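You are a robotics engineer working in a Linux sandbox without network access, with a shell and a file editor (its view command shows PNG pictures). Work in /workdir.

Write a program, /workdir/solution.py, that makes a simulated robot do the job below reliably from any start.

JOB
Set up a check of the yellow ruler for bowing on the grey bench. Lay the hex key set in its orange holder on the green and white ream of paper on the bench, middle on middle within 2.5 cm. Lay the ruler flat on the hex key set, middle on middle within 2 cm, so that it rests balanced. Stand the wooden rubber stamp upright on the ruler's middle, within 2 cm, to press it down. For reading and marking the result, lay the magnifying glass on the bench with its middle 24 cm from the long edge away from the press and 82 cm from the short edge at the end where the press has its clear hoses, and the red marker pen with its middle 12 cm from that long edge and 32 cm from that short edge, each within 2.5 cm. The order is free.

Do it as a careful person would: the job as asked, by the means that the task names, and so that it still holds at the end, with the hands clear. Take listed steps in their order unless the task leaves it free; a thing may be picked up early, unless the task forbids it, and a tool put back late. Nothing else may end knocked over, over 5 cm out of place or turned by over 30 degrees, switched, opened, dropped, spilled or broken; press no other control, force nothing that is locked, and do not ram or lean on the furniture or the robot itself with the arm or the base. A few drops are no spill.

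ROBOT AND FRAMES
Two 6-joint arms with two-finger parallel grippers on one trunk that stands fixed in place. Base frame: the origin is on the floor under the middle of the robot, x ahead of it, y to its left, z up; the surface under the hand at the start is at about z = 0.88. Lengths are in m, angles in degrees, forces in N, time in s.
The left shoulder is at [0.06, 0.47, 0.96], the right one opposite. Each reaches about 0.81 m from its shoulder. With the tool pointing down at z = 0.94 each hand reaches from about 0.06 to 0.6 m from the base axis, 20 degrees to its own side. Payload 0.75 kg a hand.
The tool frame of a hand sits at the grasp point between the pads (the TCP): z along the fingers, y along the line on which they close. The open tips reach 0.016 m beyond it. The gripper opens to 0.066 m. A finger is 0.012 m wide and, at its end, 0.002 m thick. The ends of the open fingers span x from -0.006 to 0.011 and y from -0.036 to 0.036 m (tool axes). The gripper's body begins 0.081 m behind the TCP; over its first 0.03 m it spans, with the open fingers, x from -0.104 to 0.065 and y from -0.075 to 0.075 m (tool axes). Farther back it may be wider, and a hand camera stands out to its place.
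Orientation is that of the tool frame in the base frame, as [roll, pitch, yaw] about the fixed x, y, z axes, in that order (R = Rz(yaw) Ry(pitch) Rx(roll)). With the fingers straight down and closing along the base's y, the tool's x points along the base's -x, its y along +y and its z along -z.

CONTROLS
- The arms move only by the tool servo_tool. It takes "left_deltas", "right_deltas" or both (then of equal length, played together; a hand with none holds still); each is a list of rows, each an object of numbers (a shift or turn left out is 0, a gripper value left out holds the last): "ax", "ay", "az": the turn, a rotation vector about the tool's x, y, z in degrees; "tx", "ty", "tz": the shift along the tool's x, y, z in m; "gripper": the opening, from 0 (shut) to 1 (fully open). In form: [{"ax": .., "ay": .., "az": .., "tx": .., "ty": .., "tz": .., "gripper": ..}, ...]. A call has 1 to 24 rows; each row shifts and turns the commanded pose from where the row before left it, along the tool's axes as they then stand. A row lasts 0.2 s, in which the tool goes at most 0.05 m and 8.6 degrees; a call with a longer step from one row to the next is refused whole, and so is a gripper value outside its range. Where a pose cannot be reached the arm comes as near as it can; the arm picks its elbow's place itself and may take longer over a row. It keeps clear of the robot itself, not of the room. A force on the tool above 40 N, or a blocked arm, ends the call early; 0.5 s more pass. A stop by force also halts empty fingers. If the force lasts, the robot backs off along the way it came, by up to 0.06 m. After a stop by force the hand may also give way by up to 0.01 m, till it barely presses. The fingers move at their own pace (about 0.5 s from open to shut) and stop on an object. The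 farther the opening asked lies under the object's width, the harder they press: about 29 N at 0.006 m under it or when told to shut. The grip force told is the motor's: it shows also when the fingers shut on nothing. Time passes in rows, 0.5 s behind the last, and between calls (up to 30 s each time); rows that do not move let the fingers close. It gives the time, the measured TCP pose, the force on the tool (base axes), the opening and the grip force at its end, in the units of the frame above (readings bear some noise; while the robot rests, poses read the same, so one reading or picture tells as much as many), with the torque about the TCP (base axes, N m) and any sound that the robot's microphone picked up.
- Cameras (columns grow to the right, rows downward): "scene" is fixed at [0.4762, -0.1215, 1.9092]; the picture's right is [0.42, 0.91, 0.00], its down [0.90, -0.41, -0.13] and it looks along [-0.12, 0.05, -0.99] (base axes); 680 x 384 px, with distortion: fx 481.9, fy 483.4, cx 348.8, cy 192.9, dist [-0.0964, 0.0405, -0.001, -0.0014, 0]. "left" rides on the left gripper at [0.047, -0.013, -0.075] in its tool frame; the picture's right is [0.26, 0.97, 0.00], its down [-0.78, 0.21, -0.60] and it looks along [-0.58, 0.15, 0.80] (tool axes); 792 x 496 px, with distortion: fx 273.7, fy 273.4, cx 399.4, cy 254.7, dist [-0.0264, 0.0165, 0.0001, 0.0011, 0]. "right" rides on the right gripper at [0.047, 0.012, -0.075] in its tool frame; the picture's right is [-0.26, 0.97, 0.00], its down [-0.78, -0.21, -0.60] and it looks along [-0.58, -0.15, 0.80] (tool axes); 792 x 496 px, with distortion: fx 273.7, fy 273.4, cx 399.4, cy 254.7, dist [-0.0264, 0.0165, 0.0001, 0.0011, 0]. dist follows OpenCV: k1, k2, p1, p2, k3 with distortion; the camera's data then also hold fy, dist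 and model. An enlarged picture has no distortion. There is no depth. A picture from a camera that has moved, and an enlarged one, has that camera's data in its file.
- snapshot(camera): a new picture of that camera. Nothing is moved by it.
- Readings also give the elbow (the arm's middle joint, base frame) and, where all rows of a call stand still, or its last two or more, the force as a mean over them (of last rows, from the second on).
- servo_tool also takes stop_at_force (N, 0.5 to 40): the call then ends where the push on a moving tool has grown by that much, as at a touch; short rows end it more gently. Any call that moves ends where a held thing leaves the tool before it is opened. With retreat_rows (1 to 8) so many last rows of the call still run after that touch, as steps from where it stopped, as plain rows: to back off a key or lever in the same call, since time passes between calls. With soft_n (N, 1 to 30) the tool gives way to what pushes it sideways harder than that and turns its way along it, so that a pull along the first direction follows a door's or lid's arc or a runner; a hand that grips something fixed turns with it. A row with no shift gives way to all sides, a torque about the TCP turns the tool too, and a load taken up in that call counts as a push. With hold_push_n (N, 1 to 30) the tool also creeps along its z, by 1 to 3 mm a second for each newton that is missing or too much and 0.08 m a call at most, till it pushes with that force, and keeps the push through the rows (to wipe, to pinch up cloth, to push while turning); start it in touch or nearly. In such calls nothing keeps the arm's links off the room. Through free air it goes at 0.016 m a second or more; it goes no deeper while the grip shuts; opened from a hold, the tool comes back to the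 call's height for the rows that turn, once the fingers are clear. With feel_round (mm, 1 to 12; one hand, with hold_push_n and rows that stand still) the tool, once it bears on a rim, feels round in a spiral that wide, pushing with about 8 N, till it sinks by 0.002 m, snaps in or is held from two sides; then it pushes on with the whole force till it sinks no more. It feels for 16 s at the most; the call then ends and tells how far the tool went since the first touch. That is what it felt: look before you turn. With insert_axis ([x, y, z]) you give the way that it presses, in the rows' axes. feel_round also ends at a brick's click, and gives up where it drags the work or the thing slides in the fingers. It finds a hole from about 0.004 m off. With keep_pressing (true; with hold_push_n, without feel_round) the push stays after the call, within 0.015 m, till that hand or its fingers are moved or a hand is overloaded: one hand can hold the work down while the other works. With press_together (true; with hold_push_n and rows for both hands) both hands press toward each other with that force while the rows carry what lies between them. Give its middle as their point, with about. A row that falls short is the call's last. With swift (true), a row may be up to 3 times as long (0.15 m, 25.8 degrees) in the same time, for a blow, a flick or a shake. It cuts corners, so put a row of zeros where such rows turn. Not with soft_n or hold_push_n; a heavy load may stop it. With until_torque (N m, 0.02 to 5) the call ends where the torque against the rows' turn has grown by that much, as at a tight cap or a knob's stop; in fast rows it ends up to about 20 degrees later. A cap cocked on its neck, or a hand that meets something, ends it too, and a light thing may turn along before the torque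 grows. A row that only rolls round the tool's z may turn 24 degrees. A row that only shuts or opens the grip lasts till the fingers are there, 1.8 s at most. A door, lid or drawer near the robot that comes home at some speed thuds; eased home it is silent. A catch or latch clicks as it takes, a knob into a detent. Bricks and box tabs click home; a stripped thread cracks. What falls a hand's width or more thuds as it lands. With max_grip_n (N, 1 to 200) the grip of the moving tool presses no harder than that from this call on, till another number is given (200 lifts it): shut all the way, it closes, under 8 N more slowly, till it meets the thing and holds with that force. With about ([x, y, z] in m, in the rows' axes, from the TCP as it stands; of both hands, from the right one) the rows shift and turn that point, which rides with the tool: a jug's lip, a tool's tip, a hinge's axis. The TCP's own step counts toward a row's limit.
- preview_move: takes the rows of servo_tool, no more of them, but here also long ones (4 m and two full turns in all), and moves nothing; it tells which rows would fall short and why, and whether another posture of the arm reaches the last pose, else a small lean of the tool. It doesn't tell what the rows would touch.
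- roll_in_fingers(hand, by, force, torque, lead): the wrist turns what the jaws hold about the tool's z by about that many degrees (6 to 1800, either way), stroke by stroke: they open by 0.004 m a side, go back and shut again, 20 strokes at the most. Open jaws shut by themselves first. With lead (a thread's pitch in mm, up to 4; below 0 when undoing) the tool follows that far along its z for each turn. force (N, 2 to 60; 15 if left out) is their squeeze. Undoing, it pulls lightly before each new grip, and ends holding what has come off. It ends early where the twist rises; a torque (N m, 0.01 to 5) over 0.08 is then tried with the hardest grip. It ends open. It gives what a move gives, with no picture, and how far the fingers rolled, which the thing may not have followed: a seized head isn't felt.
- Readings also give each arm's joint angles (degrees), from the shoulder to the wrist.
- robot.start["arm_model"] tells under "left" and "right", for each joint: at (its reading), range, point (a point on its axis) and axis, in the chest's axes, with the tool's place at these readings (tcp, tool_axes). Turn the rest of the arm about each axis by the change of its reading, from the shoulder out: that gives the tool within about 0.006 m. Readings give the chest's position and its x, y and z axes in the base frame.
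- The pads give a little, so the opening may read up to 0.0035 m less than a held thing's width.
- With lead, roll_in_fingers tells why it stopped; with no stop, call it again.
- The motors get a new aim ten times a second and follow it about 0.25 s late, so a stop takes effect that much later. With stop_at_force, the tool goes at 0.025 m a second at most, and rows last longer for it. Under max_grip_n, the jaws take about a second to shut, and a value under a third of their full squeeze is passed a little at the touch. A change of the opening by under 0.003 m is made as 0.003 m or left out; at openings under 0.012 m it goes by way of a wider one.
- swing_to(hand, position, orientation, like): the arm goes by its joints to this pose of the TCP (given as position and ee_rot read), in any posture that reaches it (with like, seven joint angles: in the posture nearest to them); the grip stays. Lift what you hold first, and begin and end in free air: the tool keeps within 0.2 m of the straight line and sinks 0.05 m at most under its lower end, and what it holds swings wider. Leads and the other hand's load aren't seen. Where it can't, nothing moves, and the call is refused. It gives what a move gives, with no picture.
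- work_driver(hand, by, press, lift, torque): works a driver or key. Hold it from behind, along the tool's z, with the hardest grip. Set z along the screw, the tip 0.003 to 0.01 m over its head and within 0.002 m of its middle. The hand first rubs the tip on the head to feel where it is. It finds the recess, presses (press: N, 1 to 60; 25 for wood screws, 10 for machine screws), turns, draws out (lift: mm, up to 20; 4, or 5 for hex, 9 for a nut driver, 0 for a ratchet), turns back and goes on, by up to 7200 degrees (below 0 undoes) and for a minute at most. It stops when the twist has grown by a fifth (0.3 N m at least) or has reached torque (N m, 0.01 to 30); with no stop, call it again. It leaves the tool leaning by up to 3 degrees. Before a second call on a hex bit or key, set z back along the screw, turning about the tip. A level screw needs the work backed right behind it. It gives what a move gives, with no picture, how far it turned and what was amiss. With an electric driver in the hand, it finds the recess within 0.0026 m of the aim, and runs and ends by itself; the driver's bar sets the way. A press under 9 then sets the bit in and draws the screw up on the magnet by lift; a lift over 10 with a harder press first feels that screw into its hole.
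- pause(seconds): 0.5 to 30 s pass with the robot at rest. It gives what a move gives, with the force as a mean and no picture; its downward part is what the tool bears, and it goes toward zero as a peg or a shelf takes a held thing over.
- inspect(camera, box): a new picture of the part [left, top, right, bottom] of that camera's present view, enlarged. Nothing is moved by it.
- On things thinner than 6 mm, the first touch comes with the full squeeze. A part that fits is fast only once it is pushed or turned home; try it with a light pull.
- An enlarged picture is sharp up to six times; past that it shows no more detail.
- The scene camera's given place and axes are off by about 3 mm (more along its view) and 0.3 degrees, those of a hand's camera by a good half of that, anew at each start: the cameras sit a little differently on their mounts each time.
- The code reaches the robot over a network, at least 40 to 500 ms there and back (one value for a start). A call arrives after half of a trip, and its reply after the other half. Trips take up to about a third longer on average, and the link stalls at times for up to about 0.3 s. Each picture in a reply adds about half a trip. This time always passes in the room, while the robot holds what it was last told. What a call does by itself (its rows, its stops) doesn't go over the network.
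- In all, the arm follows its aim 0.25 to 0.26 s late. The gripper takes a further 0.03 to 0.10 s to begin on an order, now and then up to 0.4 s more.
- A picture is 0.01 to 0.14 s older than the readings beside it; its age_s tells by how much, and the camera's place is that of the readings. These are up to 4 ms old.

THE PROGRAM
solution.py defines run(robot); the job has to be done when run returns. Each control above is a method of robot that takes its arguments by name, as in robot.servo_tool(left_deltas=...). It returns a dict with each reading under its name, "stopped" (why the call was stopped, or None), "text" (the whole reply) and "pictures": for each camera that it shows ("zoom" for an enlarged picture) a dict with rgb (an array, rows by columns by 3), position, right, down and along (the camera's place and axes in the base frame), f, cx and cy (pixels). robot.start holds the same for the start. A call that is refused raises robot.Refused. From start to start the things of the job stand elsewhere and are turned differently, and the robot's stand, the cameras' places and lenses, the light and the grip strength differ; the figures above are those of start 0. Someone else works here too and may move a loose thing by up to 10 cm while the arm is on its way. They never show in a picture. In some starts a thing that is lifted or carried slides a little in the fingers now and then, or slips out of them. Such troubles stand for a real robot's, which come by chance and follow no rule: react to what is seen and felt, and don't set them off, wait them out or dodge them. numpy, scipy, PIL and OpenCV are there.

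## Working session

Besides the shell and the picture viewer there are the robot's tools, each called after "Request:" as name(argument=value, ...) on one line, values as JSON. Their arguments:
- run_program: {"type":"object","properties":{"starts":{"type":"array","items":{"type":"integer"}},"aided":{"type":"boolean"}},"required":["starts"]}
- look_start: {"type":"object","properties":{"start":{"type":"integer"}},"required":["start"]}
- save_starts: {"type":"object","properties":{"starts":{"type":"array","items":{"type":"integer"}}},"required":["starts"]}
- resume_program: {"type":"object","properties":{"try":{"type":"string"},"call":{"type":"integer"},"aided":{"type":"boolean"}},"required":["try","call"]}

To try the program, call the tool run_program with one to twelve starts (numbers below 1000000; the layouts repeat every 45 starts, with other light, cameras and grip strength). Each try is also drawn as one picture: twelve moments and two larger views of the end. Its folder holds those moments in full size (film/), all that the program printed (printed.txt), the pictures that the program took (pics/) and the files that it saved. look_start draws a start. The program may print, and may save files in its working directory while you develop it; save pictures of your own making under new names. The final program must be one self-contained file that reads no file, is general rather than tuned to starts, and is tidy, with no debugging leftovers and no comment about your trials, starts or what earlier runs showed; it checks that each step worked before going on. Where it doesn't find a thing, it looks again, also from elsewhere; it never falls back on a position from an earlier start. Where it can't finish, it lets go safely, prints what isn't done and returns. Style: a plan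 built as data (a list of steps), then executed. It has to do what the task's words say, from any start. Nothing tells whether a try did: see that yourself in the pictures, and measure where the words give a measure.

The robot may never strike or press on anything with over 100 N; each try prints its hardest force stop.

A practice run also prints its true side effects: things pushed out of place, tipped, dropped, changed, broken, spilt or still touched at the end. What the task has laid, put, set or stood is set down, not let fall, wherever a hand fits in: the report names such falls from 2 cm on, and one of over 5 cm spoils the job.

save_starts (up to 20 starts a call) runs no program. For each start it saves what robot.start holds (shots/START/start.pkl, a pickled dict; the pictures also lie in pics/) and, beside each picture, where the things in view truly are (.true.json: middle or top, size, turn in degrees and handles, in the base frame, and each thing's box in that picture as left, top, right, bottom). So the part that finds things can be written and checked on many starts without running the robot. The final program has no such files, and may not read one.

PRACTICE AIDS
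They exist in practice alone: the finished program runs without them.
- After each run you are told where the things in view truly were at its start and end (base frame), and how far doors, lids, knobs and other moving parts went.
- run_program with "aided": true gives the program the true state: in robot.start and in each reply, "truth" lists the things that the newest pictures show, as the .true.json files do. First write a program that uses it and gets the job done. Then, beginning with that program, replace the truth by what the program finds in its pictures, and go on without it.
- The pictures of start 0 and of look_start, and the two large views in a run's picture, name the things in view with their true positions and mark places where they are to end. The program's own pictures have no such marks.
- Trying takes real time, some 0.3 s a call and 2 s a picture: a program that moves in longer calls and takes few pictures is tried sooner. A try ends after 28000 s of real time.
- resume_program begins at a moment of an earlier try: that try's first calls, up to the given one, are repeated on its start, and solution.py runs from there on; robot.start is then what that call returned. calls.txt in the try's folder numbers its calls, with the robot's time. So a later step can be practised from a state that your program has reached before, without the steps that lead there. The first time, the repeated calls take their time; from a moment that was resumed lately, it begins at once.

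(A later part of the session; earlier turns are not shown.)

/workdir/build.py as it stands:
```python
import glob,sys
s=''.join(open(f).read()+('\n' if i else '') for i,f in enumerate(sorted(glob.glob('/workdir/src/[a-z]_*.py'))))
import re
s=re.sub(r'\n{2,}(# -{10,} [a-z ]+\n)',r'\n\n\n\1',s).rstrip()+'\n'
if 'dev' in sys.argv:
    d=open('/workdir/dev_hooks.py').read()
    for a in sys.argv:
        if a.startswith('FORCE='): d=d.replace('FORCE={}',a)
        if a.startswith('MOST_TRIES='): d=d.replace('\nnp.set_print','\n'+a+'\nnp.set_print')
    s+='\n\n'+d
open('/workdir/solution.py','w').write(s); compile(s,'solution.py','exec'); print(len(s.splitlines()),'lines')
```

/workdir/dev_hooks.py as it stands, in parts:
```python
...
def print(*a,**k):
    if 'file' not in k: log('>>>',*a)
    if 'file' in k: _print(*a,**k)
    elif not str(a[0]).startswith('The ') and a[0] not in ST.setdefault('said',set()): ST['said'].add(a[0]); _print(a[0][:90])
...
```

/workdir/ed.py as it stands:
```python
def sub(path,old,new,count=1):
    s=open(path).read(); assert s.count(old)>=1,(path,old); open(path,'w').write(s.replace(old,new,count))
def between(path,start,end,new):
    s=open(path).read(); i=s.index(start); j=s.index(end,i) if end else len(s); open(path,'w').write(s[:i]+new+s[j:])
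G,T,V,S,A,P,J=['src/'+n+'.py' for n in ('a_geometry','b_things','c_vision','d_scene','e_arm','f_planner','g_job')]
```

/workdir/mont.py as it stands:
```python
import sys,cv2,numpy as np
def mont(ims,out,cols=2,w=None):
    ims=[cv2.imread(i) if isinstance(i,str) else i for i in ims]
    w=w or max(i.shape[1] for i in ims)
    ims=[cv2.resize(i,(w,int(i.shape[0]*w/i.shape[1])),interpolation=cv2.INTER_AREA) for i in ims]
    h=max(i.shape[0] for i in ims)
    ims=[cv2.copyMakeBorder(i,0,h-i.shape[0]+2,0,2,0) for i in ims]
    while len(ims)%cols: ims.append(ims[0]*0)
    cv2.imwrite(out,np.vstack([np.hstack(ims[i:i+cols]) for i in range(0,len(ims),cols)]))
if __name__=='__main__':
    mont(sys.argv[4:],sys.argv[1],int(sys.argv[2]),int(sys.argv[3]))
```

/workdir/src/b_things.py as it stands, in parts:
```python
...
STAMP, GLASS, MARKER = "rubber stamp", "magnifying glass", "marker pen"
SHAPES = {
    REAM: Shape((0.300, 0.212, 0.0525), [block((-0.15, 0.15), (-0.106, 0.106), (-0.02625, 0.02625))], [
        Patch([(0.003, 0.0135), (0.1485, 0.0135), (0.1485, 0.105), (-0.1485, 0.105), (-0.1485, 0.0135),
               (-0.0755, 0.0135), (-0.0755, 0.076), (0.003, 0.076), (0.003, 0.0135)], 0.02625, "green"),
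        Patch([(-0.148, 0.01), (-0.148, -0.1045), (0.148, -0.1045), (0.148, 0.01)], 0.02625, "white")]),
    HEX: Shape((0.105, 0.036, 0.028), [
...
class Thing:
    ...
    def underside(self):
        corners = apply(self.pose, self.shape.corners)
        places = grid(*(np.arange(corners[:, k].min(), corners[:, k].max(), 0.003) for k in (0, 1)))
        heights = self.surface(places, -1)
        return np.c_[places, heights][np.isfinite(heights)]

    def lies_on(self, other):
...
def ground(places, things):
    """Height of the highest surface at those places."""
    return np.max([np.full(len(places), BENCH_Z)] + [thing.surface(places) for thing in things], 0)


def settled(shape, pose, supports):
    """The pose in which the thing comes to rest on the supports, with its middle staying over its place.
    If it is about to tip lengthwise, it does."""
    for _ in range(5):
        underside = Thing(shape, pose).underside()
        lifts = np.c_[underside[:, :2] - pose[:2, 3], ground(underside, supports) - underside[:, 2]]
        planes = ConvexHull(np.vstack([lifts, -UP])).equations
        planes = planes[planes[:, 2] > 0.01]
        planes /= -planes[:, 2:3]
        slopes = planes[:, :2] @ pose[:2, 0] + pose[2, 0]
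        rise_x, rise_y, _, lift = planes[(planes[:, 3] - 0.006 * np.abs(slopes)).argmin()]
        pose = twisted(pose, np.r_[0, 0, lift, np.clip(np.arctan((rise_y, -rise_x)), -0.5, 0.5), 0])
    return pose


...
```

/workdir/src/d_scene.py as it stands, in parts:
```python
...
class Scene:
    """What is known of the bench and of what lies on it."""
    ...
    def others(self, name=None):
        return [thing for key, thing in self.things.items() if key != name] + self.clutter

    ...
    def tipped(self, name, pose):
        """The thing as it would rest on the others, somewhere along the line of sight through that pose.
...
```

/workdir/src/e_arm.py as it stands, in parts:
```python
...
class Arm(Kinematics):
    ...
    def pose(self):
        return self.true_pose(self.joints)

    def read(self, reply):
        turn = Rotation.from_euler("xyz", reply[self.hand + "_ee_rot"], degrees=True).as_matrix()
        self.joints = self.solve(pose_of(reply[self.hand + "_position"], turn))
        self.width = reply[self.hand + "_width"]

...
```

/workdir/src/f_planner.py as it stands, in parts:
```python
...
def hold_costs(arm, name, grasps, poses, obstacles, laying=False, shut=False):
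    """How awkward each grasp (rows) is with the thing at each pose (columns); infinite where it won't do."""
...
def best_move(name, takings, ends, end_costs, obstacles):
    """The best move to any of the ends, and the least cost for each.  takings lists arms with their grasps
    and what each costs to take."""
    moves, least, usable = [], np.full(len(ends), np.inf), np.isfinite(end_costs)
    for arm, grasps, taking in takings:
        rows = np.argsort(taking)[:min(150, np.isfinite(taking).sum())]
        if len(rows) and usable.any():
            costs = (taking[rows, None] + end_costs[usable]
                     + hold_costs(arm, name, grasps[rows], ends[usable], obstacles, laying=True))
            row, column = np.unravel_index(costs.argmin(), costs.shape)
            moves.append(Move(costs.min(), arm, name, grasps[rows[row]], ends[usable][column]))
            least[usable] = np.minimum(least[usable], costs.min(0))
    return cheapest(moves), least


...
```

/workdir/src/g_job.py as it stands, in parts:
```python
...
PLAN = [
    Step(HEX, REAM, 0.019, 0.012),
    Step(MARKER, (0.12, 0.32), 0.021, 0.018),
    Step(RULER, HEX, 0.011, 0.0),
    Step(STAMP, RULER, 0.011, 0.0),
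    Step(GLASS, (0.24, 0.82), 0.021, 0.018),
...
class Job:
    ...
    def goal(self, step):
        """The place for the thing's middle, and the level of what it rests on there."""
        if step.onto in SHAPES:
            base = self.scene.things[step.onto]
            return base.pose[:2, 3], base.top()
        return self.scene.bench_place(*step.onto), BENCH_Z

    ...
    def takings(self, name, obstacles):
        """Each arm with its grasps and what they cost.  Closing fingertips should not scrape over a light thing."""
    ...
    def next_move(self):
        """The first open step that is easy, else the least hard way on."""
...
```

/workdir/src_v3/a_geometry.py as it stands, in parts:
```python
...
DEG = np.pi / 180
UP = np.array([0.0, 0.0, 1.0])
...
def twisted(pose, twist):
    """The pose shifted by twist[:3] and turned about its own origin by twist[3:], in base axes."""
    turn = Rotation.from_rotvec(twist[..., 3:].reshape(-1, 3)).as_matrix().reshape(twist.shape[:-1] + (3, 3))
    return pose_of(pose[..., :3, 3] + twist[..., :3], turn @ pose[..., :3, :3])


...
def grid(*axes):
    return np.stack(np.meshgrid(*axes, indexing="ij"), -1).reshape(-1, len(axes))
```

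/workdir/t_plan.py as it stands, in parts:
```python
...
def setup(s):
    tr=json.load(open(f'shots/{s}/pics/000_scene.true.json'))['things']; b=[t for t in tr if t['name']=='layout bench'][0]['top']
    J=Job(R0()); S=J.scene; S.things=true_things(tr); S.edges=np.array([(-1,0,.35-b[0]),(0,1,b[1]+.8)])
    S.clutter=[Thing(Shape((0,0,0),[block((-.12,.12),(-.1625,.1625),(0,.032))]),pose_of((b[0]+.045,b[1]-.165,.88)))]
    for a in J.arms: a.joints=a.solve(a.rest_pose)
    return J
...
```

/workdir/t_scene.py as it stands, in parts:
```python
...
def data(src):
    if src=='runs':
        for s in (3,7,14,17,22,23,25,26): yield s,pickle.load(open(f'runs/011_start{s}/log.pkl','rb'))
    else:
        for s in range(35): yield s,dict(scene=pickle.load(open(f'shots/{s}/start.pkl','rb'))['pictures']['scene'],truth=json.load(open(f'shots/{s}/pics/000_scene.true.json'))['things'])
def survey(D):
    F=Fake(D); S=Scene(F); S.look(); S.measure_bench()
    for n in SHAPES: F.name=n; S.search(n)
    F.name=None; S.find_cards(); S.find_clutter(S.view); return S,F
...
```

```bash
cd /workdir; cat src/e_arm.py; cat t_plan.py; cat dev_hooks.py
```

```text
# ---------------------------------------------------------------------------------------- arms

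UPPER_ARM, FOREARM, HAND, CRANK = 0.30594, 0.3, 0.1997, np.arctan2(0.06, 0.3)
JOINT_RANGE = DEG * np.array([(-170, -100, 25, -160, 14, -168), (170, 66, 165, 160, 121, 168)])
FRICTION_LAG = DEG * np.array([0.11, 0.85, 0.32, 0.11, 0.15, 0.15])
SAG_PER_TORQUE = DEG * np.array([0, 0.2, 0.05, 1.1, 1.0, 0])
# Expected sizes of what sets the true tool apart from its readings: joint offsets, flex under the arm's weight,
# a twist of the hand, a shift of the shoulder, and a rest that holds only near the posture where it was seen.
ERROR_SIZES = np.r_[[2.2 * DEG] * 6, DEG * np.array([0.1, 0.5, 1.0, 1.0]), [0.003] * 3, [0.4 * DEG] * 3,
                    [0.007] * 3, [0.0025] * 3, [0.4 * DEG] * 3]


def tool_turn(yaw, lean):
    """Fingers down, then leaning forward by lean, then turned about the vertical by yaw."""
    return turn_about(2, yaw) @ turn_about(1, np.pi - lean)


def in_range(joints):
    return ((joints > JOINT_RANGE[0]) & (joints < JOINT_RANGE[1])).all(-1)


class Kinematics:
    """One arm's geometry, and what has been learnt of its errors.  Joints are always as they are read."""

    def __init__(self, side):
        self.shoulder = np.array([0.06, 0.47 * side, 0.96])
        self.errors, self.spread = np.zeros(len(ERROR_SIZES)), np.diag(ERROR_SIZES ** 2)
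        self.seen_at, self.calibrated = np.zeros(6), False

    def chain(self, joints):
        """The tool's pose as it is read, each joint's axis, and a point on each axis."""
        turn, lift, bend, roll, pitch, spin = np.moveaxis(joints, -1, 0)
        base = turn_about(2, turn)
        elbow = self.shoulder + UPPER_ARM * (base @ turn_about(1, lift + CRANK))[..., 2]
        forearm = base @ turn_about(1, lift + bend) @ turn_about(2, roll)
        wrist = elbow + FOREARM * forearm[..., 2]
        tool = forearm @ turn_about(1, pitch) @ turn_about(2, spin)
        shoulder = np.broadcast_to(self.shoulder, elbow.shape)
        axes = np.stack([base[..., 2], base[..., 1], base[..., 1], forearm[..., 2], forearm[..., 1], tool[..., 2]], -2)
        return (pose_of(wrist + HAND * tool[..., 2], tool), axes,
                np.stack([shoulder, shoulder, elbow, wrist, wrist, wrist], -2))

    def solve(self, pose):
        """The joints at which the tool is read at this pose; the elbow comes out straight where it is too far."""
        x, y, z = np.moveaxis(pose[..., :3, 3] - HAND * pose[..., :3, 2] - self.shoulder, -1, 0)
        turn = np.arctan2(y, x)
        cosine = (x * x + y * y + z * z - UPPER_ARM ** 2 - FOREARM ** 2) / (2 * UPPER_ARM * FOREARM)
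        bend = np.arccos(np.clip(cosine, -1, 1))
        lift = np.arctan2(np.hypot(x, y), z) - np.arctan2(FOREARM * np.sin(bend), UPPER_ARM + FOREARM * np.cos(bend))
        rest = turn_about(1, -lift - bend) @ turn_about(2, -turn) @ pose[..., :3, :3]
        return np.stack([turn, lift - CRANK, bend + CRANK, np.arctan2(rest[..., 1, 2], rest[..., 0, 2]),
                         np.arccos(np.clip(rest[..., 2, 2], -1, 1)), np.arctan2(rest[..., 2, 1], -rest[..., 2, 0])], -1)

    def weight_torques(self, joints):
        pose, axes, points = self.chain(joints)
        loads = [(7.8, points[..., 1:3, :].mean(-2), 2), (7.8, points[..., 2:4, :].mean(-2), 3),
                 (8.8, points[..., 3, :] + 0.08 * pose[..., :3, 2], 6)]
        return sum((axes * np.cross(centre[..., None, :] - points, -weight * UP)).sum(-1) * (np.arange(6) < carriers)
                   for weight, centre, carriers in loads)

    def nearness(self, joints):
        return np.exp(-np.linalg.norm(joints - self.seen_at, axis=-1) / 0.6)

    def error_effects(self, joints):
        """The tool's twist for a unit of each error."""
        pose, axes, points = self.chain(joints)
        effects = np.zeros(joints.shape[:-1] + (6, len(ERROR_SIZES)))
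        effects[..., :3, :6] = np.swapaxes(np.cross(axes, pose[..., None, :3, 3] - points), -1, -2)
        effects[..., 3:, :6] = np.swapaxes(axes, -1, -2)
        effects[..., 6:10] = effects[..., 1:5] * self.weight_torques(joints)[..., None, 1:5]
        effects[..., :3, 10:13] = effects[..., 3:, 13:16] = pose[..., :3, :3]
        effects[..., :3, 16:19] = np.eye(3)
        effects[..., 19:] = np.eye(6) * self.nearness(joints)[..., None, None]
        return effects

    def true_pose(self, joints):
        return twisted(self.chain(joints)[0], self.error_effects(joints) @ self.errors)

    def joints_for(self, pose, rounds=3):
        """The joints at which the tool truly is at this pose."""
        joints = self.solve(pose)
        for _ in range(rounds):
            joints = self.solve(twisted(pose, -self.error_effects(joints) @ self.errors))
        return joints

    def expect(self, joints, eye):
        """Readies the estimate for a look from here.  Returns how the errors move a camera at that place."""
        keep = np.r_[np.ones(19), np.full(6, self.nearness(joints))]
        self.errors, self.seen_at = keep * self.errors, joints
        self.spread = np.outer(keep, keep) * self.spread + np.diag((1.02 - keep ** 2) * (keep < 1) * ERROR_SIZES ** 2)
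        lever = np.eye(6)
        lever[:3, 3:] = -cross_matrix(eye - self.chain(joints)[0][:3, 3])
        return lever @ self.error_effects(joints)

    def learn(self, effects, twist, information):
        """Takes in that the camera was fitted by this twist, with this information matrix."""
        shared = self.spread @ effects.T
        prior = effects @ shared
        self.errors = self.errors + shared @ np.linalg.solve(prior, twist)
        self.spread = self.spread - shared @ information @ np.linalg.solve(np.eye(6) + prior @ information, shared.T)
        self.calibrated = True


class Arm(Kinematics):
    """Moves one arm so that its tool truly gets where it is sent."""

    def __init__(self, robot, hand):
        side = 1 if hand == "left" else -1
        super().__init__(side)
        self.robot, self.hand = robot, hand
        self.rest_pose = pose_of((0.10, 0.28 * side, 1.12), tool_turn(-70 * DEG * side, 0))
        self.lookouts = [pose_of((x, y * side, z), tool_turn(yaw * DEG * side, lean * DEG)) for x, y, z, yaw, lean in (
            (0.33, 0.15, 1.10, -25, -10), (0.28, 0.40, 1.14, 0, -15), (0.24, 0.10, 1.12, -60, -15))]
        self.joints = self.width = self.mount = None
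        self.read(robot.start)
        self.command, self.way, self.trim = self.chain(self.joints)[0], np.zeros(6), np.zeros(6)

    @property
    def pose(self):
        return self.true_pose(self.joints)

    def read(self, reply):
        turn = Rotation.from_euler("xyz", reply[self.hand + "_ee_rot"], degrees=True).as_matrix()
        self.joints = self.solve(pose_of(reply[self.hand + "_position"], turn))
        self.width = reply[self.hand + "_width"]

    def run_rows(self, rows):
        for first in range(0, len(rows), 24):
            reply = self.robot.servo_tool(**{self.hand + "_deltas": rows[first:first + 24]})
            self.read(reply)
            if reply["stopped"]:
                self.command, self.way, self.trim = self.chain(self.joints)[0], np.zeros(6), np.zeros(6)
                raise Trouble(f"the {self.hand} arm {reply['stopped']}")

    def follow(self, path, speed=0.03):
        """Goes along a path of joints, by at most speed metres a row, aiming ahead of friction and weight."""
        rows, last = [], self.joints
        for joints in path:
            self.way = np.where(np.abs(joints - last) > 0.03 * DEG, np.sign(joints - last), self.way)
            aim = joints + FRICTION_LAG * self.way - SAG_PER_TORQUE * self.weight_torques(joints) + self.trim
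            start, twist = self.command, twist_between(self.command, self.chain(aim)[0])
            count = int(max(np.linalg.norm(twist[:3]) / speed, np.linalg.norm(twist[3:]) / (7 * DEG))) + 1
            for part in range(count):
                step = twist.reshape(2, 3) / count @ self.command[:3, :3]
                rows.append(dict(zip(("tx", "ty", "tz", "ax", "ay", "az"), map(float, (*step[0], *step[1] / DEG)))))
                self.command = twisted(start, twist * (part + 1) / count)
            last = joints
        self.run_rows(rows + [{"tx": 0.0}])

    def line_to(self, pose, speed=0.012):
        start = self.pose
        twist = twist_between(start, pose)
        count = int(np.linalg.norm(twist[:3]) / speed) + 1
        self.follow(self.joints_for(twisted(start, np.linspace(0, twist, count + 1)[1:])))

    def sink_to(self, pose):
        """Goes down there in short stretches, so that it presses only lightly on anything that it meets."""
        start = self.pose
        twist = twist_between(start, pose)
        for part in np.linspace(0, twist, int(abs(twist[2]) / 0.012) + 2)[1:]:
            self.line_to(twisted(start, part))
            if self.pose[2, 3] > start[2, 3] + part[2] + 0.009:
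                raise Trouble(f"something is in the {self.hand} hand's way down")

    def settle_at(self, pose, within=0.0012):
        """Goes there, and corrects what the soft joints leave over."""
        joints = self.joints_for(pose)
        self.line_to(pose)
        for _ in range(4):
            twist = twist_between(self.pose, pose)
            if np.linalg.norm(twist[:3] * (1, 1, 0.6)) < within and np.linalg.norm(twist[3:]) < 0.7 * DEG:
                break
            self.trim = np.clip(self.trim + 0.7 * (joints - self.joints), -0.8 * DEG, 0.8 * DEG)
            self.follow([joints])

    def lower_till_touch(self, pose, beyond):
        """Sinks in small steps toward the pose, and at most that far beyond it, till the readings stop following.
        Returns whether they did.  A touch that comes early needs more proof."""
        step, heights = 0.002, [self.pose[2, 3] - pose[2, 3]]
        for rise in np.arange(heights[0] - step, -beyond, -step):
            self.follow([self.joints_for(shifted(pose, rise * UP))])
            heights.append(self.pose[2, 3] - pose[2, 3])
            behind = heights[-1] - rise
            if (len(heights) > 2 and heights[-3] - heights[-1] < 0.8 * step
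                    and behind > np.interp(heights[-1], (0.002, 0.006), (0.003, 0.006))):
                return True
        return False

    def push(self, start, shift):
        """Moves from that pose by the shift, aiming ahead by as much as the resistance calls for, within bounds."""
        length = np.linalg.norm(shift)
        for aim in np.arange(0.004, length + 0.03, 0.004):
            self.follow([self.joints_for(shifted(start, shift * aim / length))])
            progress = (self.pose[:3, 3] - start[:3, 3]) @ shift / length
            if progress > length or aim - progress > 0.03:
                break

    def ease_off(self):
        """Tells the joints to be where they are."""
        self.follow([self.joints])

    def grip(self, opening):
        self.run_rows([{"gripper": float(np.clip(opening / FULL_OPENING, 0, 1))}, {"tx": 0.0}])

    def swing_to(self, pose):
        angles = Rotation.from_matrix(pose[:3, :3]).as_euler("xyz", degrees=True)
        self.read(self.robot.swing_to(hand=self.hand, position=pose[:3, 3].tolist(), orientation=angles.tolist()))
        self.command, self.way, self.trim = pose, np.zeros(6), np.zeros(6)

    def picture(self):
        """The hand camera's view, placed where it is thought to be, with the fingers as blockers."""
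        view = View(self.robot.snapshot(camera=self.hand)["pictures"][self.hand])
        if self.mount is None:
            view.pose = inverse(self.chain(self.joints)[0]) @ view.pose
            self.mount = self.measure_mount(view)
        view.pose = self.pose @ self.mount
        view.blockers = [Thing(Shape((0, 0, 0), fingers(FINGER_BULK, self.width, 0.003)), self.pose)]
        return view

    def measure_mount(self, view):
        """The camera's true pose on the hand, from how it sees the fingertips; the view is in the tool frame."""
        view.grey = np.full(3, np.percentile(view.image.mean(-1), 65))
        tips = Thing(Shape((0.1, 0, 0), fingers(FINGER_AS_SEEN[:2], self.width, tint="dark")
                           + fingers(FINGER_AS_SEEN[1:], self.width)), np.eye(4))
        share = fit_thing(view, tips, [], np.diag([0.0017] * 3 + [0] * 3) ** 2, 16)
        return inverse(tips.pose) @ view.pose if share > 0.6 else view.pose

    def bulk(self):
        """The hand and the forearm, roughly, for what they hide from the scene camera."""
        elbow, wrist = self.chain(self.joints)[2][2:4]
        box = grid((-0.05, 0.05), (-0.05, 0.05), (-0.05, 0.05))
        hand = apply(self.pose, np.vstack([1.15 * HAND_POINTS, finger_points(FULL_OPENING)]))
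        return Thing(Shape((0, 0, 0), [Solid(hand), Solid(np.vstack([box + elbow, box + wrist])),
                                       Solid(np.vstack([box + elbow, box + self.shoulder]))]), np.eye(4))
from lib import *
import json,pickle,sys,time
class R0:
    start={h+k:v for h in('left','right') for k,v in(('_position',[.1,.28 if h=='left' else -.28,1.12]),('_ee_rot',[180,0,180]),('_width',.066))}
def setup(s):
    tr=json.load(open(f'shots/{s}/pics/000_scene.true.json'))['things']; b=[t for t in tr if t['name']=='layout bench'][0]['top']
    J=Job(R0()); S=J.scene; S.things=true_things(tr); S.edges=np.array([(-1,0,.35-b[0]),(0,1,b[1]+.8)])
    S.clutter=[Thing(Shape((0,0,0),[block((-.12,.12),(-.1625,.1625),(0,.032))]),pose_of((b[0]+.045,b[1]-.165,.88)))]
    for a in J.arms: a.joints=a.solve(a.rest_pose)
    return J
def desc(m):
    lean=np.arctan2(-m.grasp[2,0],-m.grasp[2,2])/DEG
    return f"{m.name[:3]}/{m.arm.hand[0]} c{m.cost:.1f} l{lean:.0f}{'r' if abs(m.grasp[2,1])>.1 else ''} s{m.grasp[0,3]*1e3:.0f}"
def sim(J):
    o=''
    for k in range(10):
        if all(J.is_done(st) for st in PLAN): return o
        try:
            m=J.next_move()
            if m.slides:
                o+='SLIDE '+desc(m)+str(((m.end-J.scene.things[m.name].pose)[:2,3]*1e3).round())+' | '; J.ream_shift+=.02*(m.name==REAM); J.scene.things[m.name]=Thing(SHAPES[m.name],m.end); continue
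            st=[x for x in PLAN if x.name==m.name][0]; off=np.linalg.norm(m.end[:2,3]-J.goal(st)[0])
            o+=desc(m)+(f' o{off*1e3:.0f}' if off>.001 else '')+' | '
            a=m.arm; T=J.scene.things; fp=finger_points(.05)
            route(a,shifted(T[m.name].pose@m.grasp,(overlap(m.name)+.015)*UP),fp,J.scene.others(),OVER_LOOSE_THINGS)
            a.joints=a.joints_for(T[m.name].pose@m.grasp); del T[m.name]
            route(a,shifted(m.end@m.grasp,.018*UP),np.vstack([fp,apply(inverse(m.grasp),SHAPES[m.name].skin)]),J.scene.others(),BENCH_Z)
            T[m.name]=Thing(SHAPES[m.name],m.end); a.joints=a.joints_for(shifted(m.end@m.grasp,(overlap(m.name)+.008)*UP))
            route(a,a.rest_pose,fp,J.scene.others(),OVER_LOOSE_THINGS); a.joints=a.solve(a.rest_pose)
        except Trouble as e: return o+' !!! '+str(e)
    return o+' !!! loop'
if __name__=='__main__':
    for s in eval(sys.argv[1]):
        t0=time.time(); o=sim(setup(s))
        if len(sys.argv)<3: o=' |'.join(p for p in o.split(' |') if '!' in p or 'SLI' in p or ' c' in p and float(p.split(' c')[1].split()[0])>3.5)
        print(s,o,round(time.time()-t0),flush=True)
# ---- DEV
import pickle,time,traceback
FORCE={}
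np.set_printoptions(precision=1,suppress=True,linewidth=170)
LAG=[]; LOG=open('dev.txt','w'); ST=dict(n=0,t=0,truth={},calls=0); U=np.r_[[1e3]*3,[1/DEG]*3]
def log(*a): print(f"[{ST['calls']} t{ST['t']:.0f}]",*a,file=LOG,flush=True)
_print=print
def print(*a,**k):
    if 'file' not in k: log('>>>',*a)
    if 'file' in k: _print(*a,**k)
    elif not str(a[0]).startswith('The ') and a[0] not in ST.setdefault('said',set()): ST['said'].add(a[0]); _print(a[0][:90])
class Spy:
    def __init__(s,r): s.r=r; s.start=r.start
    def __getattr__(s,n):
        if n=='Refused': return s.r.Refused
        def f(**k):
            o=getattr(s.r,n)(**k); ST['calls']+=1
            if 't' in o: ST['t']=o['t']; ST['last']=o
            for t in o.get('truth') or []: ST['truth'][t['name']]=t
            if o.get('stopped') or 'hear' in o.get('text','') or 'sound' in o.get('text',''): log('STOP/SOUND',n,o.get('stopped'),o['text'][:300].replace('\n',' / '))
            return o
        return f
def draw(view,things):
    im=view.image[:,:,::-1].astype('u1').copy()
    for b in view.blockers:
        for s in b.shape.solids:
            a,e,_=s.outline(apply(inverse(b.pose),view.eye[None])[0])
            for p,q in zip(apply(b.pose,a),apply(b.pose,e)):
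                px,ok=view.project(p+np.linspace(0,1,20)[:,None]*(q-p))
                for u in px[ok]: cv2.circle(im,tuple(u.round().astype(int)),0,(255,255,0),-1)
    for t in things:
        pts,off,_=match_outline(view,t,[o for o in things if o is not t],6)
        for u,o in zip(view.project(pts)[0],off):
            cv2.circle(im,tuple(u.round().astype(int)),1,(0,0,255) if not np.isfinite(o) else (255,0,0) if abs(o)<2.5 else (255,0,255),-1)
    return im
def save(view,things,tag):
    ST['n']+=1
    pickle.dump(dict(png=cv2.imencode('.jpg',view.image.astype('u1'),[1,97])[1],focal=view.focal,centre=view.centre,lens=view.lens,pose=view.pose,grey=view.grey,
        blockers=[([s.corners for s in b.shape.solids],b.pose) for b in view.blockers],things=[(k,t.pose) for t in things for k,sh in SHAPES.items() if sh is t.shape],
        edges=ST['job'].scene.edges),open(f"v{ST['n']:03d}_{tag}.pkl",'wb'))
    cv2.imwrite(f"v{ST['n']:03d}_{tag}.jpg",draw(view,things),[1,80]); return ST['n']
def wrap(cls,name):
    def deco(f):
        old=getattr(cls,name); setattr(cls,name,lambda self,*a,**k:f(old,self,*a,**k))
    return deco
_fc=fit_camera
def fit_camera(view,things,spread,reach):
    p=view.pose; info,share=_fc(view,things,spread,reach); n=save(view,things,'hand')
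    post=np.linalg.inv(np.linalg.inv(spread)+info)
    log(f'  look v{n} reach {reach} share {share:.2f} moved',twist_between(p,view.pose)*U,'sd',np.sqrt(np.diag(post))*U,'grey',view.grey.round()); return info,share
@wrap(Job,'look_at')
def _(old,s,arm,name):
    b=s.scene.things.get(name); v=old(s,arm,name)
    log('    shares',{k[:3]:round(float(a),2) for k,t in s.scene.things.items() if (a:=agreement(v,t,s.scene.others(k))) is not None},'target moved',(twist_between(b.pose,s.scene.things[name].pose)*U)[[0,1,5]] if b else '')
    return v
@wrap(Job,'look_at_load')
def _(old,s,view):
    g=s.load.grasp; old(s,view); t=Thing(SHAPES[s.load.name],s.load.arm.pose@inverse(s.load.grasp))
    n=save(view,[t],'load'); log(f'    load v{n} share',agreement(view,t,[]),'change in tool axes',twist_between(inverse(g),inverse(s.load.grasp))*U,'width %.1f'%(s.load.arm.width*1e3))
@wrap(Job,'survey')
def _(old,s):
    try: old(s)
    finally:
        n=save(s.scene.view,list(s.scene.things.values()),'scene'); o=''
        for k,t in s.scene.things.items():
            o+=f' {k[:3]}:{t.pose[0,3]:.3f},{t.pose[1,3]:.3f},{t.bottom():.3f},{heading(t.pose)/DEG:.0f}'+('' if t.pose[2,2]>.9997 else 'RP'+str(Rotation.from_matrix(t.pose[:3,:3]).as_euler('xyz',degrees=True)[:2].round()))
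            if k in ST['truth']: o+=str((t.pose[:3,3]-ST['truth'][k]['centre'])*1e3)
        log(f'survey v{n}',o); log('   miss',{st.name[:3]:round(1e3*float(np.linalg.norm(s.scene.things[st.name].pose[:2,3]-s.goal(st)[0]))) for st in PLAN if st.name in s.scene.things and s.is_ready(st)})
@wrap(Job,'next_move')
def _(old,s):
    m=old(s); z=m.grasp[:3,2]
    log(f"MOVE {m.name} {m.arm.hand} cost {m.cost:.1f} {'SLIDE ' if m.slides else ''}lean {np.arctan2(-m.grasp[2,0],-m.grasp[2,2])/DEG:.0f} up {m.end[2,2]:.0f} roll {np.arcsin(m.grasp[2,1])/DEG:.0f} s {m.grasp[0,3]*1e3:.0f} to",m.end[:3,3]*1e3,f"yaw {heading(m.end)/DEG:.0f}"); return m
@wrap(Arm,'settle_at')
def _(old,s,pose,*a):
    c=ST['calls']; old(s,pose,*a); log('    settled in',ST['calls']-c,twist_between(pose,s.pose)*U,'trim',s.trim/DEG*10)
@wrap(Arm,'line_to')
def _(old,s,pose,*a):
    d=twist_between(s.pose,pose)[:3]*1e3; old(s,pose,*a); log('      line',d,'off',twist_between(pose,s.pose)*U)
@wrap(Job,'travel')
def _(old,s,arm,goal,*a):
    old(s,arm,goal,*a); log('  travelled',arm.hand,'off',twist_between(goal,arm.pose)*U,'q',(arm.joints/DEG).round())
RNG=np.random.default_rng(); DROPS={}
@wrap(Arm,'follow')
def _(old,s,path,*a):
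    ld=ST['job'].load
    if ld and a and a[0]==.02 and len(path)>6 and DROPS.get(ld.name,0)<FORCE.get(ld.name,0):
        DROPS[ld.name]=DROPS.get(ld.name,0)+1; k=int(RNG.integers(3,len(path))); old(s,path[:k],*a)
        log('FORCED DROP',ld.name,k,len(path),(s.pose@inverse(ld.grasp))[:3,3]*1e3); s.grip(s.width+.006); s.grip(0); raise Trouble('dropped on purpose')
    b=s.joints
    try: old(s,path,*a)
    finally: LAG.append(dict(hand=s.hand,before=b,path=np.array(path),after=s.joints,cmd=s.solve(s.command),way=s.way,trim=s.trim,g=s.weight_torques(s.joints),touch='zs' in ST,call=ST['calls'],width=s.width))
    if 'zs' in ST: ST['zs'].append(s.pose[:3,3]*1e3)
@wrap(Arm,'lower_till_touch')
def _(old,s,pose,deep):
    ST['zs']=[s.pose[:3,3]*1e3]
    try: return old(s,pose,deep)
    finally:
        z=np.array(ST.pop('zs'))-pose[:3,3]*1e3; log('    touch z',z[:,2],'xy',z[-1,:2])
@wrap(Arm,'grip')
def _(old,s,o):
    p=s.pose; old(s,o); log(f'    grip {o*1e3:.1f} -> {s.width*1e3:.1f} f',ST['last'][s.hand+'_grasp_force'],'moved',twist_between(p,s.pose)*U)
@wrap(Job,'check_scene')
def _(old,s,arm):
    try: old(s,arm)
    finally:
        v=s.scene.view; n=save(v,list(s.scene.things.values()),'check')
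        log(f'    check v{n}',{k[:3]:round(float(a),2) for k,t in s.scene.things.items() if (a:=agreement(v,t,s.scene.others(k))) is not None})
@wrap(Arm,'measure_mount')
def _(old,s,view):
    m=old(s,view); log('    mount',(m-view.pose)[:3,3]*1e3); return m
def run(robot):
    try: ST['job']=Job(Spy(robot)); ST['job'].run()
    except Exception: log(traceback.format_exc()); raise
    finally: pickle.dump(LAG,open('lag.pkl','wb'))
```

```bash
cd /workdir; python3 t_plan.py '[1,8,10,12,17,27]' v; python3 t_scene.py shots 2>&1 | tail -15
```

```text
1 hex/l c0.6 l30 s-1 | mar/l c0.2 l15 s1 | rul/r c1.2 l38 s-18 | mag/r c1.9 l30 s7 o6 | rub/r c4.4 l0 s2 o276 | rub/l c0.4 l38 s0 |  12
8 hex/l c0.6 l30 s-1 | mar/l c0.2 l15 s1 | rul/r c1.2 l38 s-18 | mag/r c2.0 l30 s7 o6 | rub/r c4.4 l0 s2 o276 | rub/l c0.4 l38 s0 |  12
10 hex/l c0.1 l0 s2 | mar/l c0.0 l0 s2 | mag/r c2.0 l0 s10 o6 | rul/l c6.7 l30 s14 | rub/r c4.1 l0 s2 o190 | rub/l c0.1 l15 s-1 |  21
12 hex/l c4.1 l38 s-18 o6 | mar/l c0.0 l0 s2 | rul/r c0.9 l30 s-16 | mag/r c2.0 l30 s7 o6 | rub/r c4.7 l0 s2 o503 | rub/r c0.7 l45 s-2 |  14
17 hex/l c1.8 l45 s18 | mar/l c0.0 l0 s2 | rul/r c1.9 l38 s-33 | mag/r c2.0 l30 s7 o6 | rub/r c5.4 l0 s2 o304 | rub/l c1.4 l60 s0 |  16
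27 hex/l c0.8 l30 s-1 | mar/l c0.0 l0 s2 | rul/l c4.2 l45 s-35 | mag/r c2.1 l0 s10 o6 | rub/r c4.4 l0 s2 o389 | rub/l c0.4 l38 s1 |  15
    for n in SHAPES: F.name=n; S.search(n)
                               ~~~~~~~~^^^
  File "/workdir/src/d_scene.py", line 214, in search
    best, found = max((best, found), self.refine(name, pose), key=lambda pair: pair[0])
                                     ~~~~~~~~~~~^^^^^^^^^^^^
  File "/workdir/src/d_scene.py", line 188, in refine
    thing = name != REAM and self.tipped(name, self.view.at_height(level, max(level[2, 3], BENCH_Z + 0.04)))
                             ~~~~~~~~~~~^^^^^^^^^^^^^^^^^^^^^^^^^^^^^^^^^^^^^^^^^^^^^^^^^^^^^^^^^^^^^^^^^^^^
  File "/workdir/src/d_scene.py", line 162, in tipped
    thing = Thing(SHAPES[name], settled(SHAPES[name], pose, supports))
                                ~~~~~~~^^^^^^^^^^^^^^^^^^^^^^^^^^^^^^
  File "/workdir/src/b_things.py", line 182, in settled
    rise_x, rise_y, _, lift = planes[(planes[:, 3] - 0.006 * np.abs(slopes)).argmin()]
                                     ~~~~~~~~~~~~~~~~~~~~~~~~~~~~~~~~~~~~~~~~~~~~~~^^
ValueError: attempt to get argmin of an empty sequence
```

```bash
cd /workdir; cat t_scene.py; cat > /tmp/d.py <<'E'
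from t_plan import *
for s in (1,10,12,17,27):
    J=setup(s); T=J.scene.things
    for k in range(4):
        m=J.next_move(); T[m.name]=Thing(SHAPES[m.name],m.end)
    st=PLAN[3]; ob=J.scene.others(STAMP)
    print(s,'stamp',T[STAMP].pose[:3,3].round(3),'goal',J.goal(st)[0].round(3))
    ends,ec=J.ends(st,ob)
    for arm,g,c in J.takings(STAMP,ob):
        l=hold_costs(arm,STAMP,g,ends,ob,laying=True)+ec
        tot=c+l.min(1); i=tot.argmin()
        print('  ',arm.hand,len(g),np.isfinite(c).sum(),'take min %.1f'%c.min(),'lay min %.1f'%l.min(),'both %.1f'%tot.min(),'rank',(c<c[i]).sum(),'lean %.0f'%(np.arctan2(-g[i][2,0],-g[i][2,2])/DEG))
E
cp /tmp/d.py d.py; python3 d.py; grep -n "STAMP" src_v3/f_planner.py; sed -n '/^def hold_costs/,/^def lying/p' src_v3/f_planner.py
```

```text
from lib import *
import pickle,time,json,sys
from mont import mont
class Fake:
    def __init__(s,D): s.D=D; s.n=0
    def snapshot(s,camera): return {'pictures':{'scene':s.D['scene']}}
    def inspect(s,camera,box):
        s.n+=1; v=View(s.D['scene']); c=np.array([(box[0]+box[2])/2,(box[1]+box[3])/2])
        for n,z in s.D.get('zoom',[]):
            zz=View(z); cc=((zz.size/2-zz.centre)/zz.focal)*v.focal+v.centre
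            if np.linalg.norm(cc-c)<14 and n==s.name: return {'pictures':{'zoom':z}}
        return {'pictures':{'zoom':s.D['scene']}}
def data(src):
    if src=='runs':
        for s in (3,7,14,17,22,23,25,26): yield s,pickle.load(open(f'runs/011_start{s}/log.pkl','rb'))
    else:
        for s in range(35): yield s,dict(scene=pickle.load(open(f'shots/{s}/start.pkl','rb'))['pictures']['scene'],truth=json.load(open(f'shots/{s}/pics/000_scene.true.json'))['things'])
def survey(D):
    F=Fake(D); S=Scene(F); S.look(); S.measure_bench()
    for n in SHAPES: F.name=n; S.search(n)
    F.name=None; S.find_cards(); S.find_clutter(S.view); return S,F
if __name__=='__main__':
    ims=[]
    for s,D in data(sys.argv[1]):
        t0=time.time()
        try: S,F=survey(D)
        except Trouble as e: print(s,e); continue
        T=true_things(D['truth']); b=[t for t in D['truth'] if t['name']=='layout bench'][0]['top']
        if REAM not in S.things: print(s,'NO REAM',S.view.grey); continue
        bias=S.things[REAM].pose[:2,3]-T[REAM].pose[:2,3]
        o=f"{s:2d} bias{(bias*1e3).round()} goals"+''.join(str(((S.bench_place(a,c)-bias-(b[0]-.35+a,b[1]+.8-c))*1e3).round()) for a,c in ((.24,.82),(.12,.32)))
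        for n in SHAPES:
            if n not in S.things: o+=f' {n[:3]}:MISSING'; continue
            e=twist_between(T[n].pose,S.things[n].pose)
            o+=f" {n[:3]}:{(e[0]-bias[0])*1e3:.0f},{(e[1]-bias[1])*1e3:.0f},{wrapped(e[5],np.pi)/DEG:.0f}"+('Z!' if abs(e[2])>.001 else '')
        import re
        if len(sys.argv)>2 or 'MISS' in o or any(abs(int(v))>6 for v in re.findall(r'-?\d+',o.split('goals')[1])): print(o,F.n,len(S.cards),len(S.clutter),round(time.time()-t0,1))
        if len(ims)<4: S.view.blockers=S.clutter; ims.append(draw(S.view,list(S.things.values())+S.cards))
    mont(ims,'pics/a.png',2)
1 stamp [ 0.44  -0.241  0.919] goal [0.52 0.04]
   left 408 0 take min inf lay min 0.2 both inf rank 0 lean -60
   right 408 324 take min 0.0 lay min 0.4 both 1.7 rank 248 lean 52
10 stamp [ 0.434 -0.279  0.919] goal [0.422 0.11 ]
   left 408 0 take min inf lay min 0.0 both inf rank 0 lean -60
   right 408 334 take min 0.0 lay min 0.4 both 1.6 rank 253 lean 52
12 stamp [ 0.437 -0.283  0.919] goal [ 0.551 -0.027]
   left 408 0 take min inf lay min 0.5 both inf rank 0 lean -60
   right 408 325 take min 0.0 lay min 0.3 both 1.2 rank 200 lean 45
17 stamp [ 0.454 -0.244  0.919] goal [ 0.592 -0.003]
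   left 408 0 take min inf lay min 0.6 both inf rank 0 lean -60
   right 408 307 take min 0.0 lay min 0.7 both 2.2 rank 261 lean 60
27 stamp [ 0.343 -0.249  0.919] goal [0.575 0.104]
   left 408 0 take min inf lay min 0.2 both inf rank 0 lean -60
   right 408 346 take min 0.0 lay min inf both inf rank 346 lean -60
11:    STAMP: Grip(0.031, 0.024, (0.011,), (0,), 1.0, (0,)),
49:    turns = np.arange(0, 360, 15 if name == STAMP else 180)
50:    leans = np.arange(-45, 66 if name == STAMP else 46, 7.5)
def hold_costs(arm, name, grasps, poses, obstacles):
    """How awkward each grasp (rows) is with the thing at each pose (columns); infinite where it won't do."""
    tools = poses[None] @ grasps[:, None]
    costs = np.full(tools.shape[:2], np.inf)
    wrists = tools[..., :3, 3] - HAND * tools[..., :3, 2]
    near = np.linalg.norm(wrists - arm.shoulder, axis=-1) < UPPER_ARM + FOREARM + 0.02
    near[near] = (np.abs(arm.solve(tools[near]) - JOINT_RANGE.mean(0)) < np.ptp(JOINT_RANGE, axis=0) / 2 + 0.3).all(-1)
    if not near.any():
        return costs
    joints, above = (arm.joints_for(shifted(tools[near], rise * UP), 1) for rise in (0, overlap(name) + 0.015))
    reached = in_range(joints) & in_range(above)
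    near[near], joints, above = reached, joints[reached], above[reached]
    levels = np.broadcast_to(apply(poses, SHAPES[name].corners)[..., 2].min(-1).round(3), near.shape)[near]
    beside = np.zeros(len(levels))
    for level in np.unique(levels):
        these = tools[near][levels == level]
        beside[levels == level] = finger_room(name, these, level, obstacles) * borne(these, level, obstacles)
    body = hand_room(arm, tools[near], joints, obstacles)
    cost = (excess(45 * DEG - above[:, 2], 14 * DEG) + excess(30 * DEG - joints[:, 4], 15 * DEG)
            + 0.5 * (joints[:, 3] / (70 * DEG)) ** 2 + 0.5 * (joints[:, 5] / (120 * DEG)) ** 2
            + excess(0.02 - beside, 0.007) + excess(0.025 - body, 0.012))
    costs[near] = np.where((beside > 0.004) & (body > 0.005), cost, np.inf)
    return costs


def lying_costs(name, poses, obstacles):
```

```bash
cd /workdir; cat > /tmp/e.py <<'E'
exec(open('ed.py').read())
sub(P,"rows = np.argsort(taking)[:min(150, np.isfinite(taking).sum())]","rows = np.argsort(taking)[:min(150 + 15000 // len(ends), np.isfinite(taking).sum())]")
E
python3 /tmp/e.py; cat > d.py <<'E'
from t_scene import *
import lib
g=Scene.tipped.__globals__; old=g['settled']
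def st(shape,pose,sup):
    try: return old(shape,pose,sup)
    except Exception as e:
        print([k for k,v in SHAPES.items() if v is shape],pose.round(3),len(sup)); pickle.dump(pose,open('/tmp/p.pkl','wb'))
        for _ in range(5):
            u=Thing(shape,pose).underside(); l=np.c_[u[:,:2]-pose[:2,3],ground(u,sup)-u[:,2]]; print(len(u),l.min(0),l.max(0))
            planes = ConvexHull(np.vstack([l, -UP])).equations
            planes = planes[planes[:, 2] > 0.01]; planes /= -planes[:, 2:3]
            slopes = planes[:, :2] @ pose[:2, 0] + pose[2, 0]
            rise_x, rise_y, _, lift = planes[(planes[:, 3] - 0.006 * np.abs(slopes)).argmin()]; print(rise_x,rise_y,lift)
            pose = twisted(pose, np.r_[0, 0, lift, np.clip(np.arctan((rise_y, -rise_x)), -0.5, 0.5), 0])
        raise
g['settled']=st
for s,D in data('shots'):
    print(s,end=' '); survey(D)
E
python3 d.py 2>&1 | tail -30
```

```text
  File "/workdir/d.py", line 5, in st
    try: return old(shape,pose,sup)
                ~~~^^^^^^^^^^^^^^^^
  File "/workdir/src/b_things.py", line 182, in settled
    rise_x, rise_y, _, lift = planes[(planes[:, 3] - 0.006 * np.abs(slopes)).argmin()]
                                     ~~~~~~~~~~~~~~~~~~~~~~~~~~~~~~~~~~~~~~~~~~~~~~^^
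ValueError: attempt to get argmin of an empty sequence

During handling of the above exception, another exception occurred:

Traceback (most recent call last):
  File "/workdir/d.py", line 18, in <module>
    print(s,end=' '); survey(D)
                      ~~~~~~^^^
  File "/workdir/t_scene.py", line 20, in survey
    for n in SHAPES: F.name=n; S.search(n)
                               ~~~~~~~~^^^
  File "/workdir/src/d_scene.py", line 214, in search
    best, found = max((best, found), self.refine(name, pose), key=lambda pair: pair[0])
                                     ~~~~~~~~~~~^^^^^^^^^^^^
  File "/workdir/src/d_scene.py", line 188, in refine
    thing = name != REAM and self.tipped(name, self.view.at_height(level, max(level[2, 3], BENCH_Z + 0.04)))
                             ~~~~~~~~~~~^^^^^^^^^^^^^^^^^^^^^^^^^^^^^^^^^^^^^^^^^^^^^^^^^^^^^^^^^^^^^^^^^^^^
  File "/workdir/src/d_scene.py", line 162, in tipped
    thing = Thing(SHAPES[name], settled(SHAPES[name], pose, supports))
                                ~~~~~~~^^^^^^^^^^^^^^^^^^^^^^^^^^^^^^
  File "/workdir/d.py", line 13, in st
    rise_x, rise_y, _, lift = planes[(planes[:, 3] - 0.006 * np.abs(slopes)).argmin()]; print(rise_x,rise_y,lift)
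                                     ~~~~~~~~~~~~~~~~~~~~~~~~~~~~~~~~~~~~~~~~~~~~~~^^
ValueError: attempt to get argmin of an empty sequence
```

```bash
cd /workdir; python3 d.py 2>/dev/null | tail -30
```

```text
0 1 2 3 4 5 6 7 8 9 10 11 12 13 14 ['ruler'] [[ 1.    -0.008  0.     0.364]
 [ 0.008  1.     0.    -0.189]
 [ 0.     0.     1.     0.92 ]
 [ 0.     0.     0.     1.   ]] 2
1168 [-0.153 -0.015 -0.039] [0.156 0.018 0.014]
-0.0 1.9444444444446112 -0.008748293547920996
1065 [-0.153 -0.014 -0.037] [0.156 0.016 0.017]
0.0 1.6412174678159377 0.0006001408697668156
720 [-0.153 -0.008 -0.044] [0.156 0.01  0.008]
0.0 1.359260925365787 -0.005306116763248514
104 [-0.153  0.    -0.011] [ 0.156  0.    -0.008]
```

```bash
cd /workdir; cat > /tmp/e.py <<'E'
exec(open('ed.py').read())
sub(T,"""        underside = Thing(shape, pose).underside()
        lifts = np.c_[underside[:, :2] - pose[:2, 3], ground(underside, supports) - underside[:, 2]]
        planes = ConvexHull(np.vstack([lifts, -UP])).equations
""","""        underside = Thing(shape, pose).underside()
        lifts = np.c_[underside[:, :2] - pose[:2, 3], ground(underside, supports) - underside[:, 2]]
        planes = ConvexHull(np.vstack([lifts, grid((-1, 1), (-1, 1), [-10])])).equations
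""")
sub(T,"""        return np.c_[places, heights][np.isfinite(heights)]
""","""        return np.vstack([np.c_[places, heights][np.isfinite(heights)], corners[corners[:, 2].argmin()]])
""")
E
python3 /tmp/e.py; (python3 t_scene.py shots > /tmp/a.txt 2>&1 &  python3 t_plan.py 'range(35)' > /tmp/b.txt 2>&1; wait); cat /tmp/a.txt /tmp/b.txt
```

```text
 3 bias[ 4. -7.] goals[-0.  1.][2. 1.] rea:0,0,-0 hex:MISSING rul:-0,0,-0 rub:-0,0,-1 mag:1,-0,-1 mar:1,-0,-0 14 8 3 8.1
10 bias[-3. -5.] goals[2. 4.][2. 3.] rea:0,0,1 hex:MISSING rul:1,1,0 rub:2,-1,1 mag:4,-1,-0 mar:-1,2,0 13 7 5 7.2
14 bias[-1. -0.] goals[ 1. -0.][-0. -0.] rea:0,0,0 hex:-0,-2,-0 rul:0,-1,0 rub:1,2,1 mag:179,-122,-83 mar:-2,-2,-0 10 8 3 8.4
16 NO REAM [149.773 164.436 173.363]
17 bias[-2. -5.] goals[-3.  0.][-4.  0.] rea:0,0,-0 hex:MISSING rul:-1,-1,-0 rub:0,-7,40Z! mag:1,-0,-0 mar:1,-0,-0 26 7 5 9.9
18 bias[-6. -4.] goals[ 1. -4.][-0. -4.] rea:0,0,-0 hex:-2,-1,-1 rul:0,-0,0 rub:-1,5,28 mag:3,0,-0 mar:-0,-3,0 21 7 5 10.7
20 bias[-3. -0.] goals[-4.  5.][-7.  4.] rea:0,0,0 hex:-5,1,0 rul:-2,-0,0 rub:-2,-1,2 mag:-0,-1,-0 mar:-3,2,0 10 8 5 7.9
22 bias[-1.  4.] goals[ 1. -0.][-0. -1.] rea:0,0,-0 hex:-1,1,-0 rul:-0,-1,0 rub:1,-1,-1 mag:162,46,-88 mar:-1,-0,0 15 7 4 9.6
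0  hex/l c8.1 l23r s1 20
1  9
2  11
3  8
4  11
5  10
6  10
7  13
8  9
9  hex/l c6.6 l30r s-16 18
10  rul/l c6.7 l30 s14 20
11  15
12 hex/l c4.1 l38 s-18 o6 13
13  rul/r c4.9 l7 s3 o398 14
14  11
15  10
16 hex/l c4.6 l15r s-14 7
17  13
18  11
19  rul/r c3.8 l30 s-31 13
20  14
21  9
22  hex/l c5.2 l0 s2 o346 17
23 SLIDE rea/l c0.1 l30 s-167[23. -2.] | rub/r c5.0 l38 s-1 o262 | mar/l c5.1 l0r s2 o6 22
24  rul/r c11.3 l15 s-87 o101 12
25  10
26  SLIDE rul/r c9.4 l20 s-2[  0. -30.] 12
27  rul/l c4.2 l45 s-35 | rub/r c4.4 l0 s2 o389 15
28  7
29 SLIDE rea/l c0.3 l30 s-27[ -3. -18.] 5
30  7
31  5
32  11
33  SLIDE rul/r c9.1 l20 s-2[  0. -30.] 9
34  11
```

```bash
cd /workdir; python3 build.py dev; cat ev.sh; cat fr.py
```

```text
1862 lines
#!/bin/bash
# events of a run: ev.sh 014_start45
grep "MOVE\|Trouble\|STOP\|FORCED" runs/$1/dev.txt | sed 's/STOP\/SOUND servo_tool //; s/; the commanded.*//; s/>>> Trouble: the .* arm stopped.*//; s/  */ /g' | awk 'NF>2' | awk '{k=$0; sub(/^\[[^]]*\]/,"",k); if(k!=p) print; p=k}' | cut -c1-130
import sys,glob,cv2,numpy as np
# fr.py run tags... : montage of overlay pictures
from mont import mont
r=sys.argv[1]; ims=[cv2.imread(glob.glob(f'runs/{r}/v{int(n):03d}_*.jpg')[0]) for n in sys.argv[2:]]
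ims=[cv2.resize(i,(600,int(600*i.shape[0]/i.shape[1])),interpolation=cv2.INTER_AREA) for i in ims]
H=max(i.shape[0] for i in ims); ims=[np.pad(i,((0,H-i.shape[0]),(0,0),(0,0))) for i in ims]
while len(ims)%2: ims.append(0*ims[0])
cv2.imwrite('pics/m.jpg',np.vstack([np.hstack(ims[i:i+2]) for i in range(0,len(ims),2)]))
```

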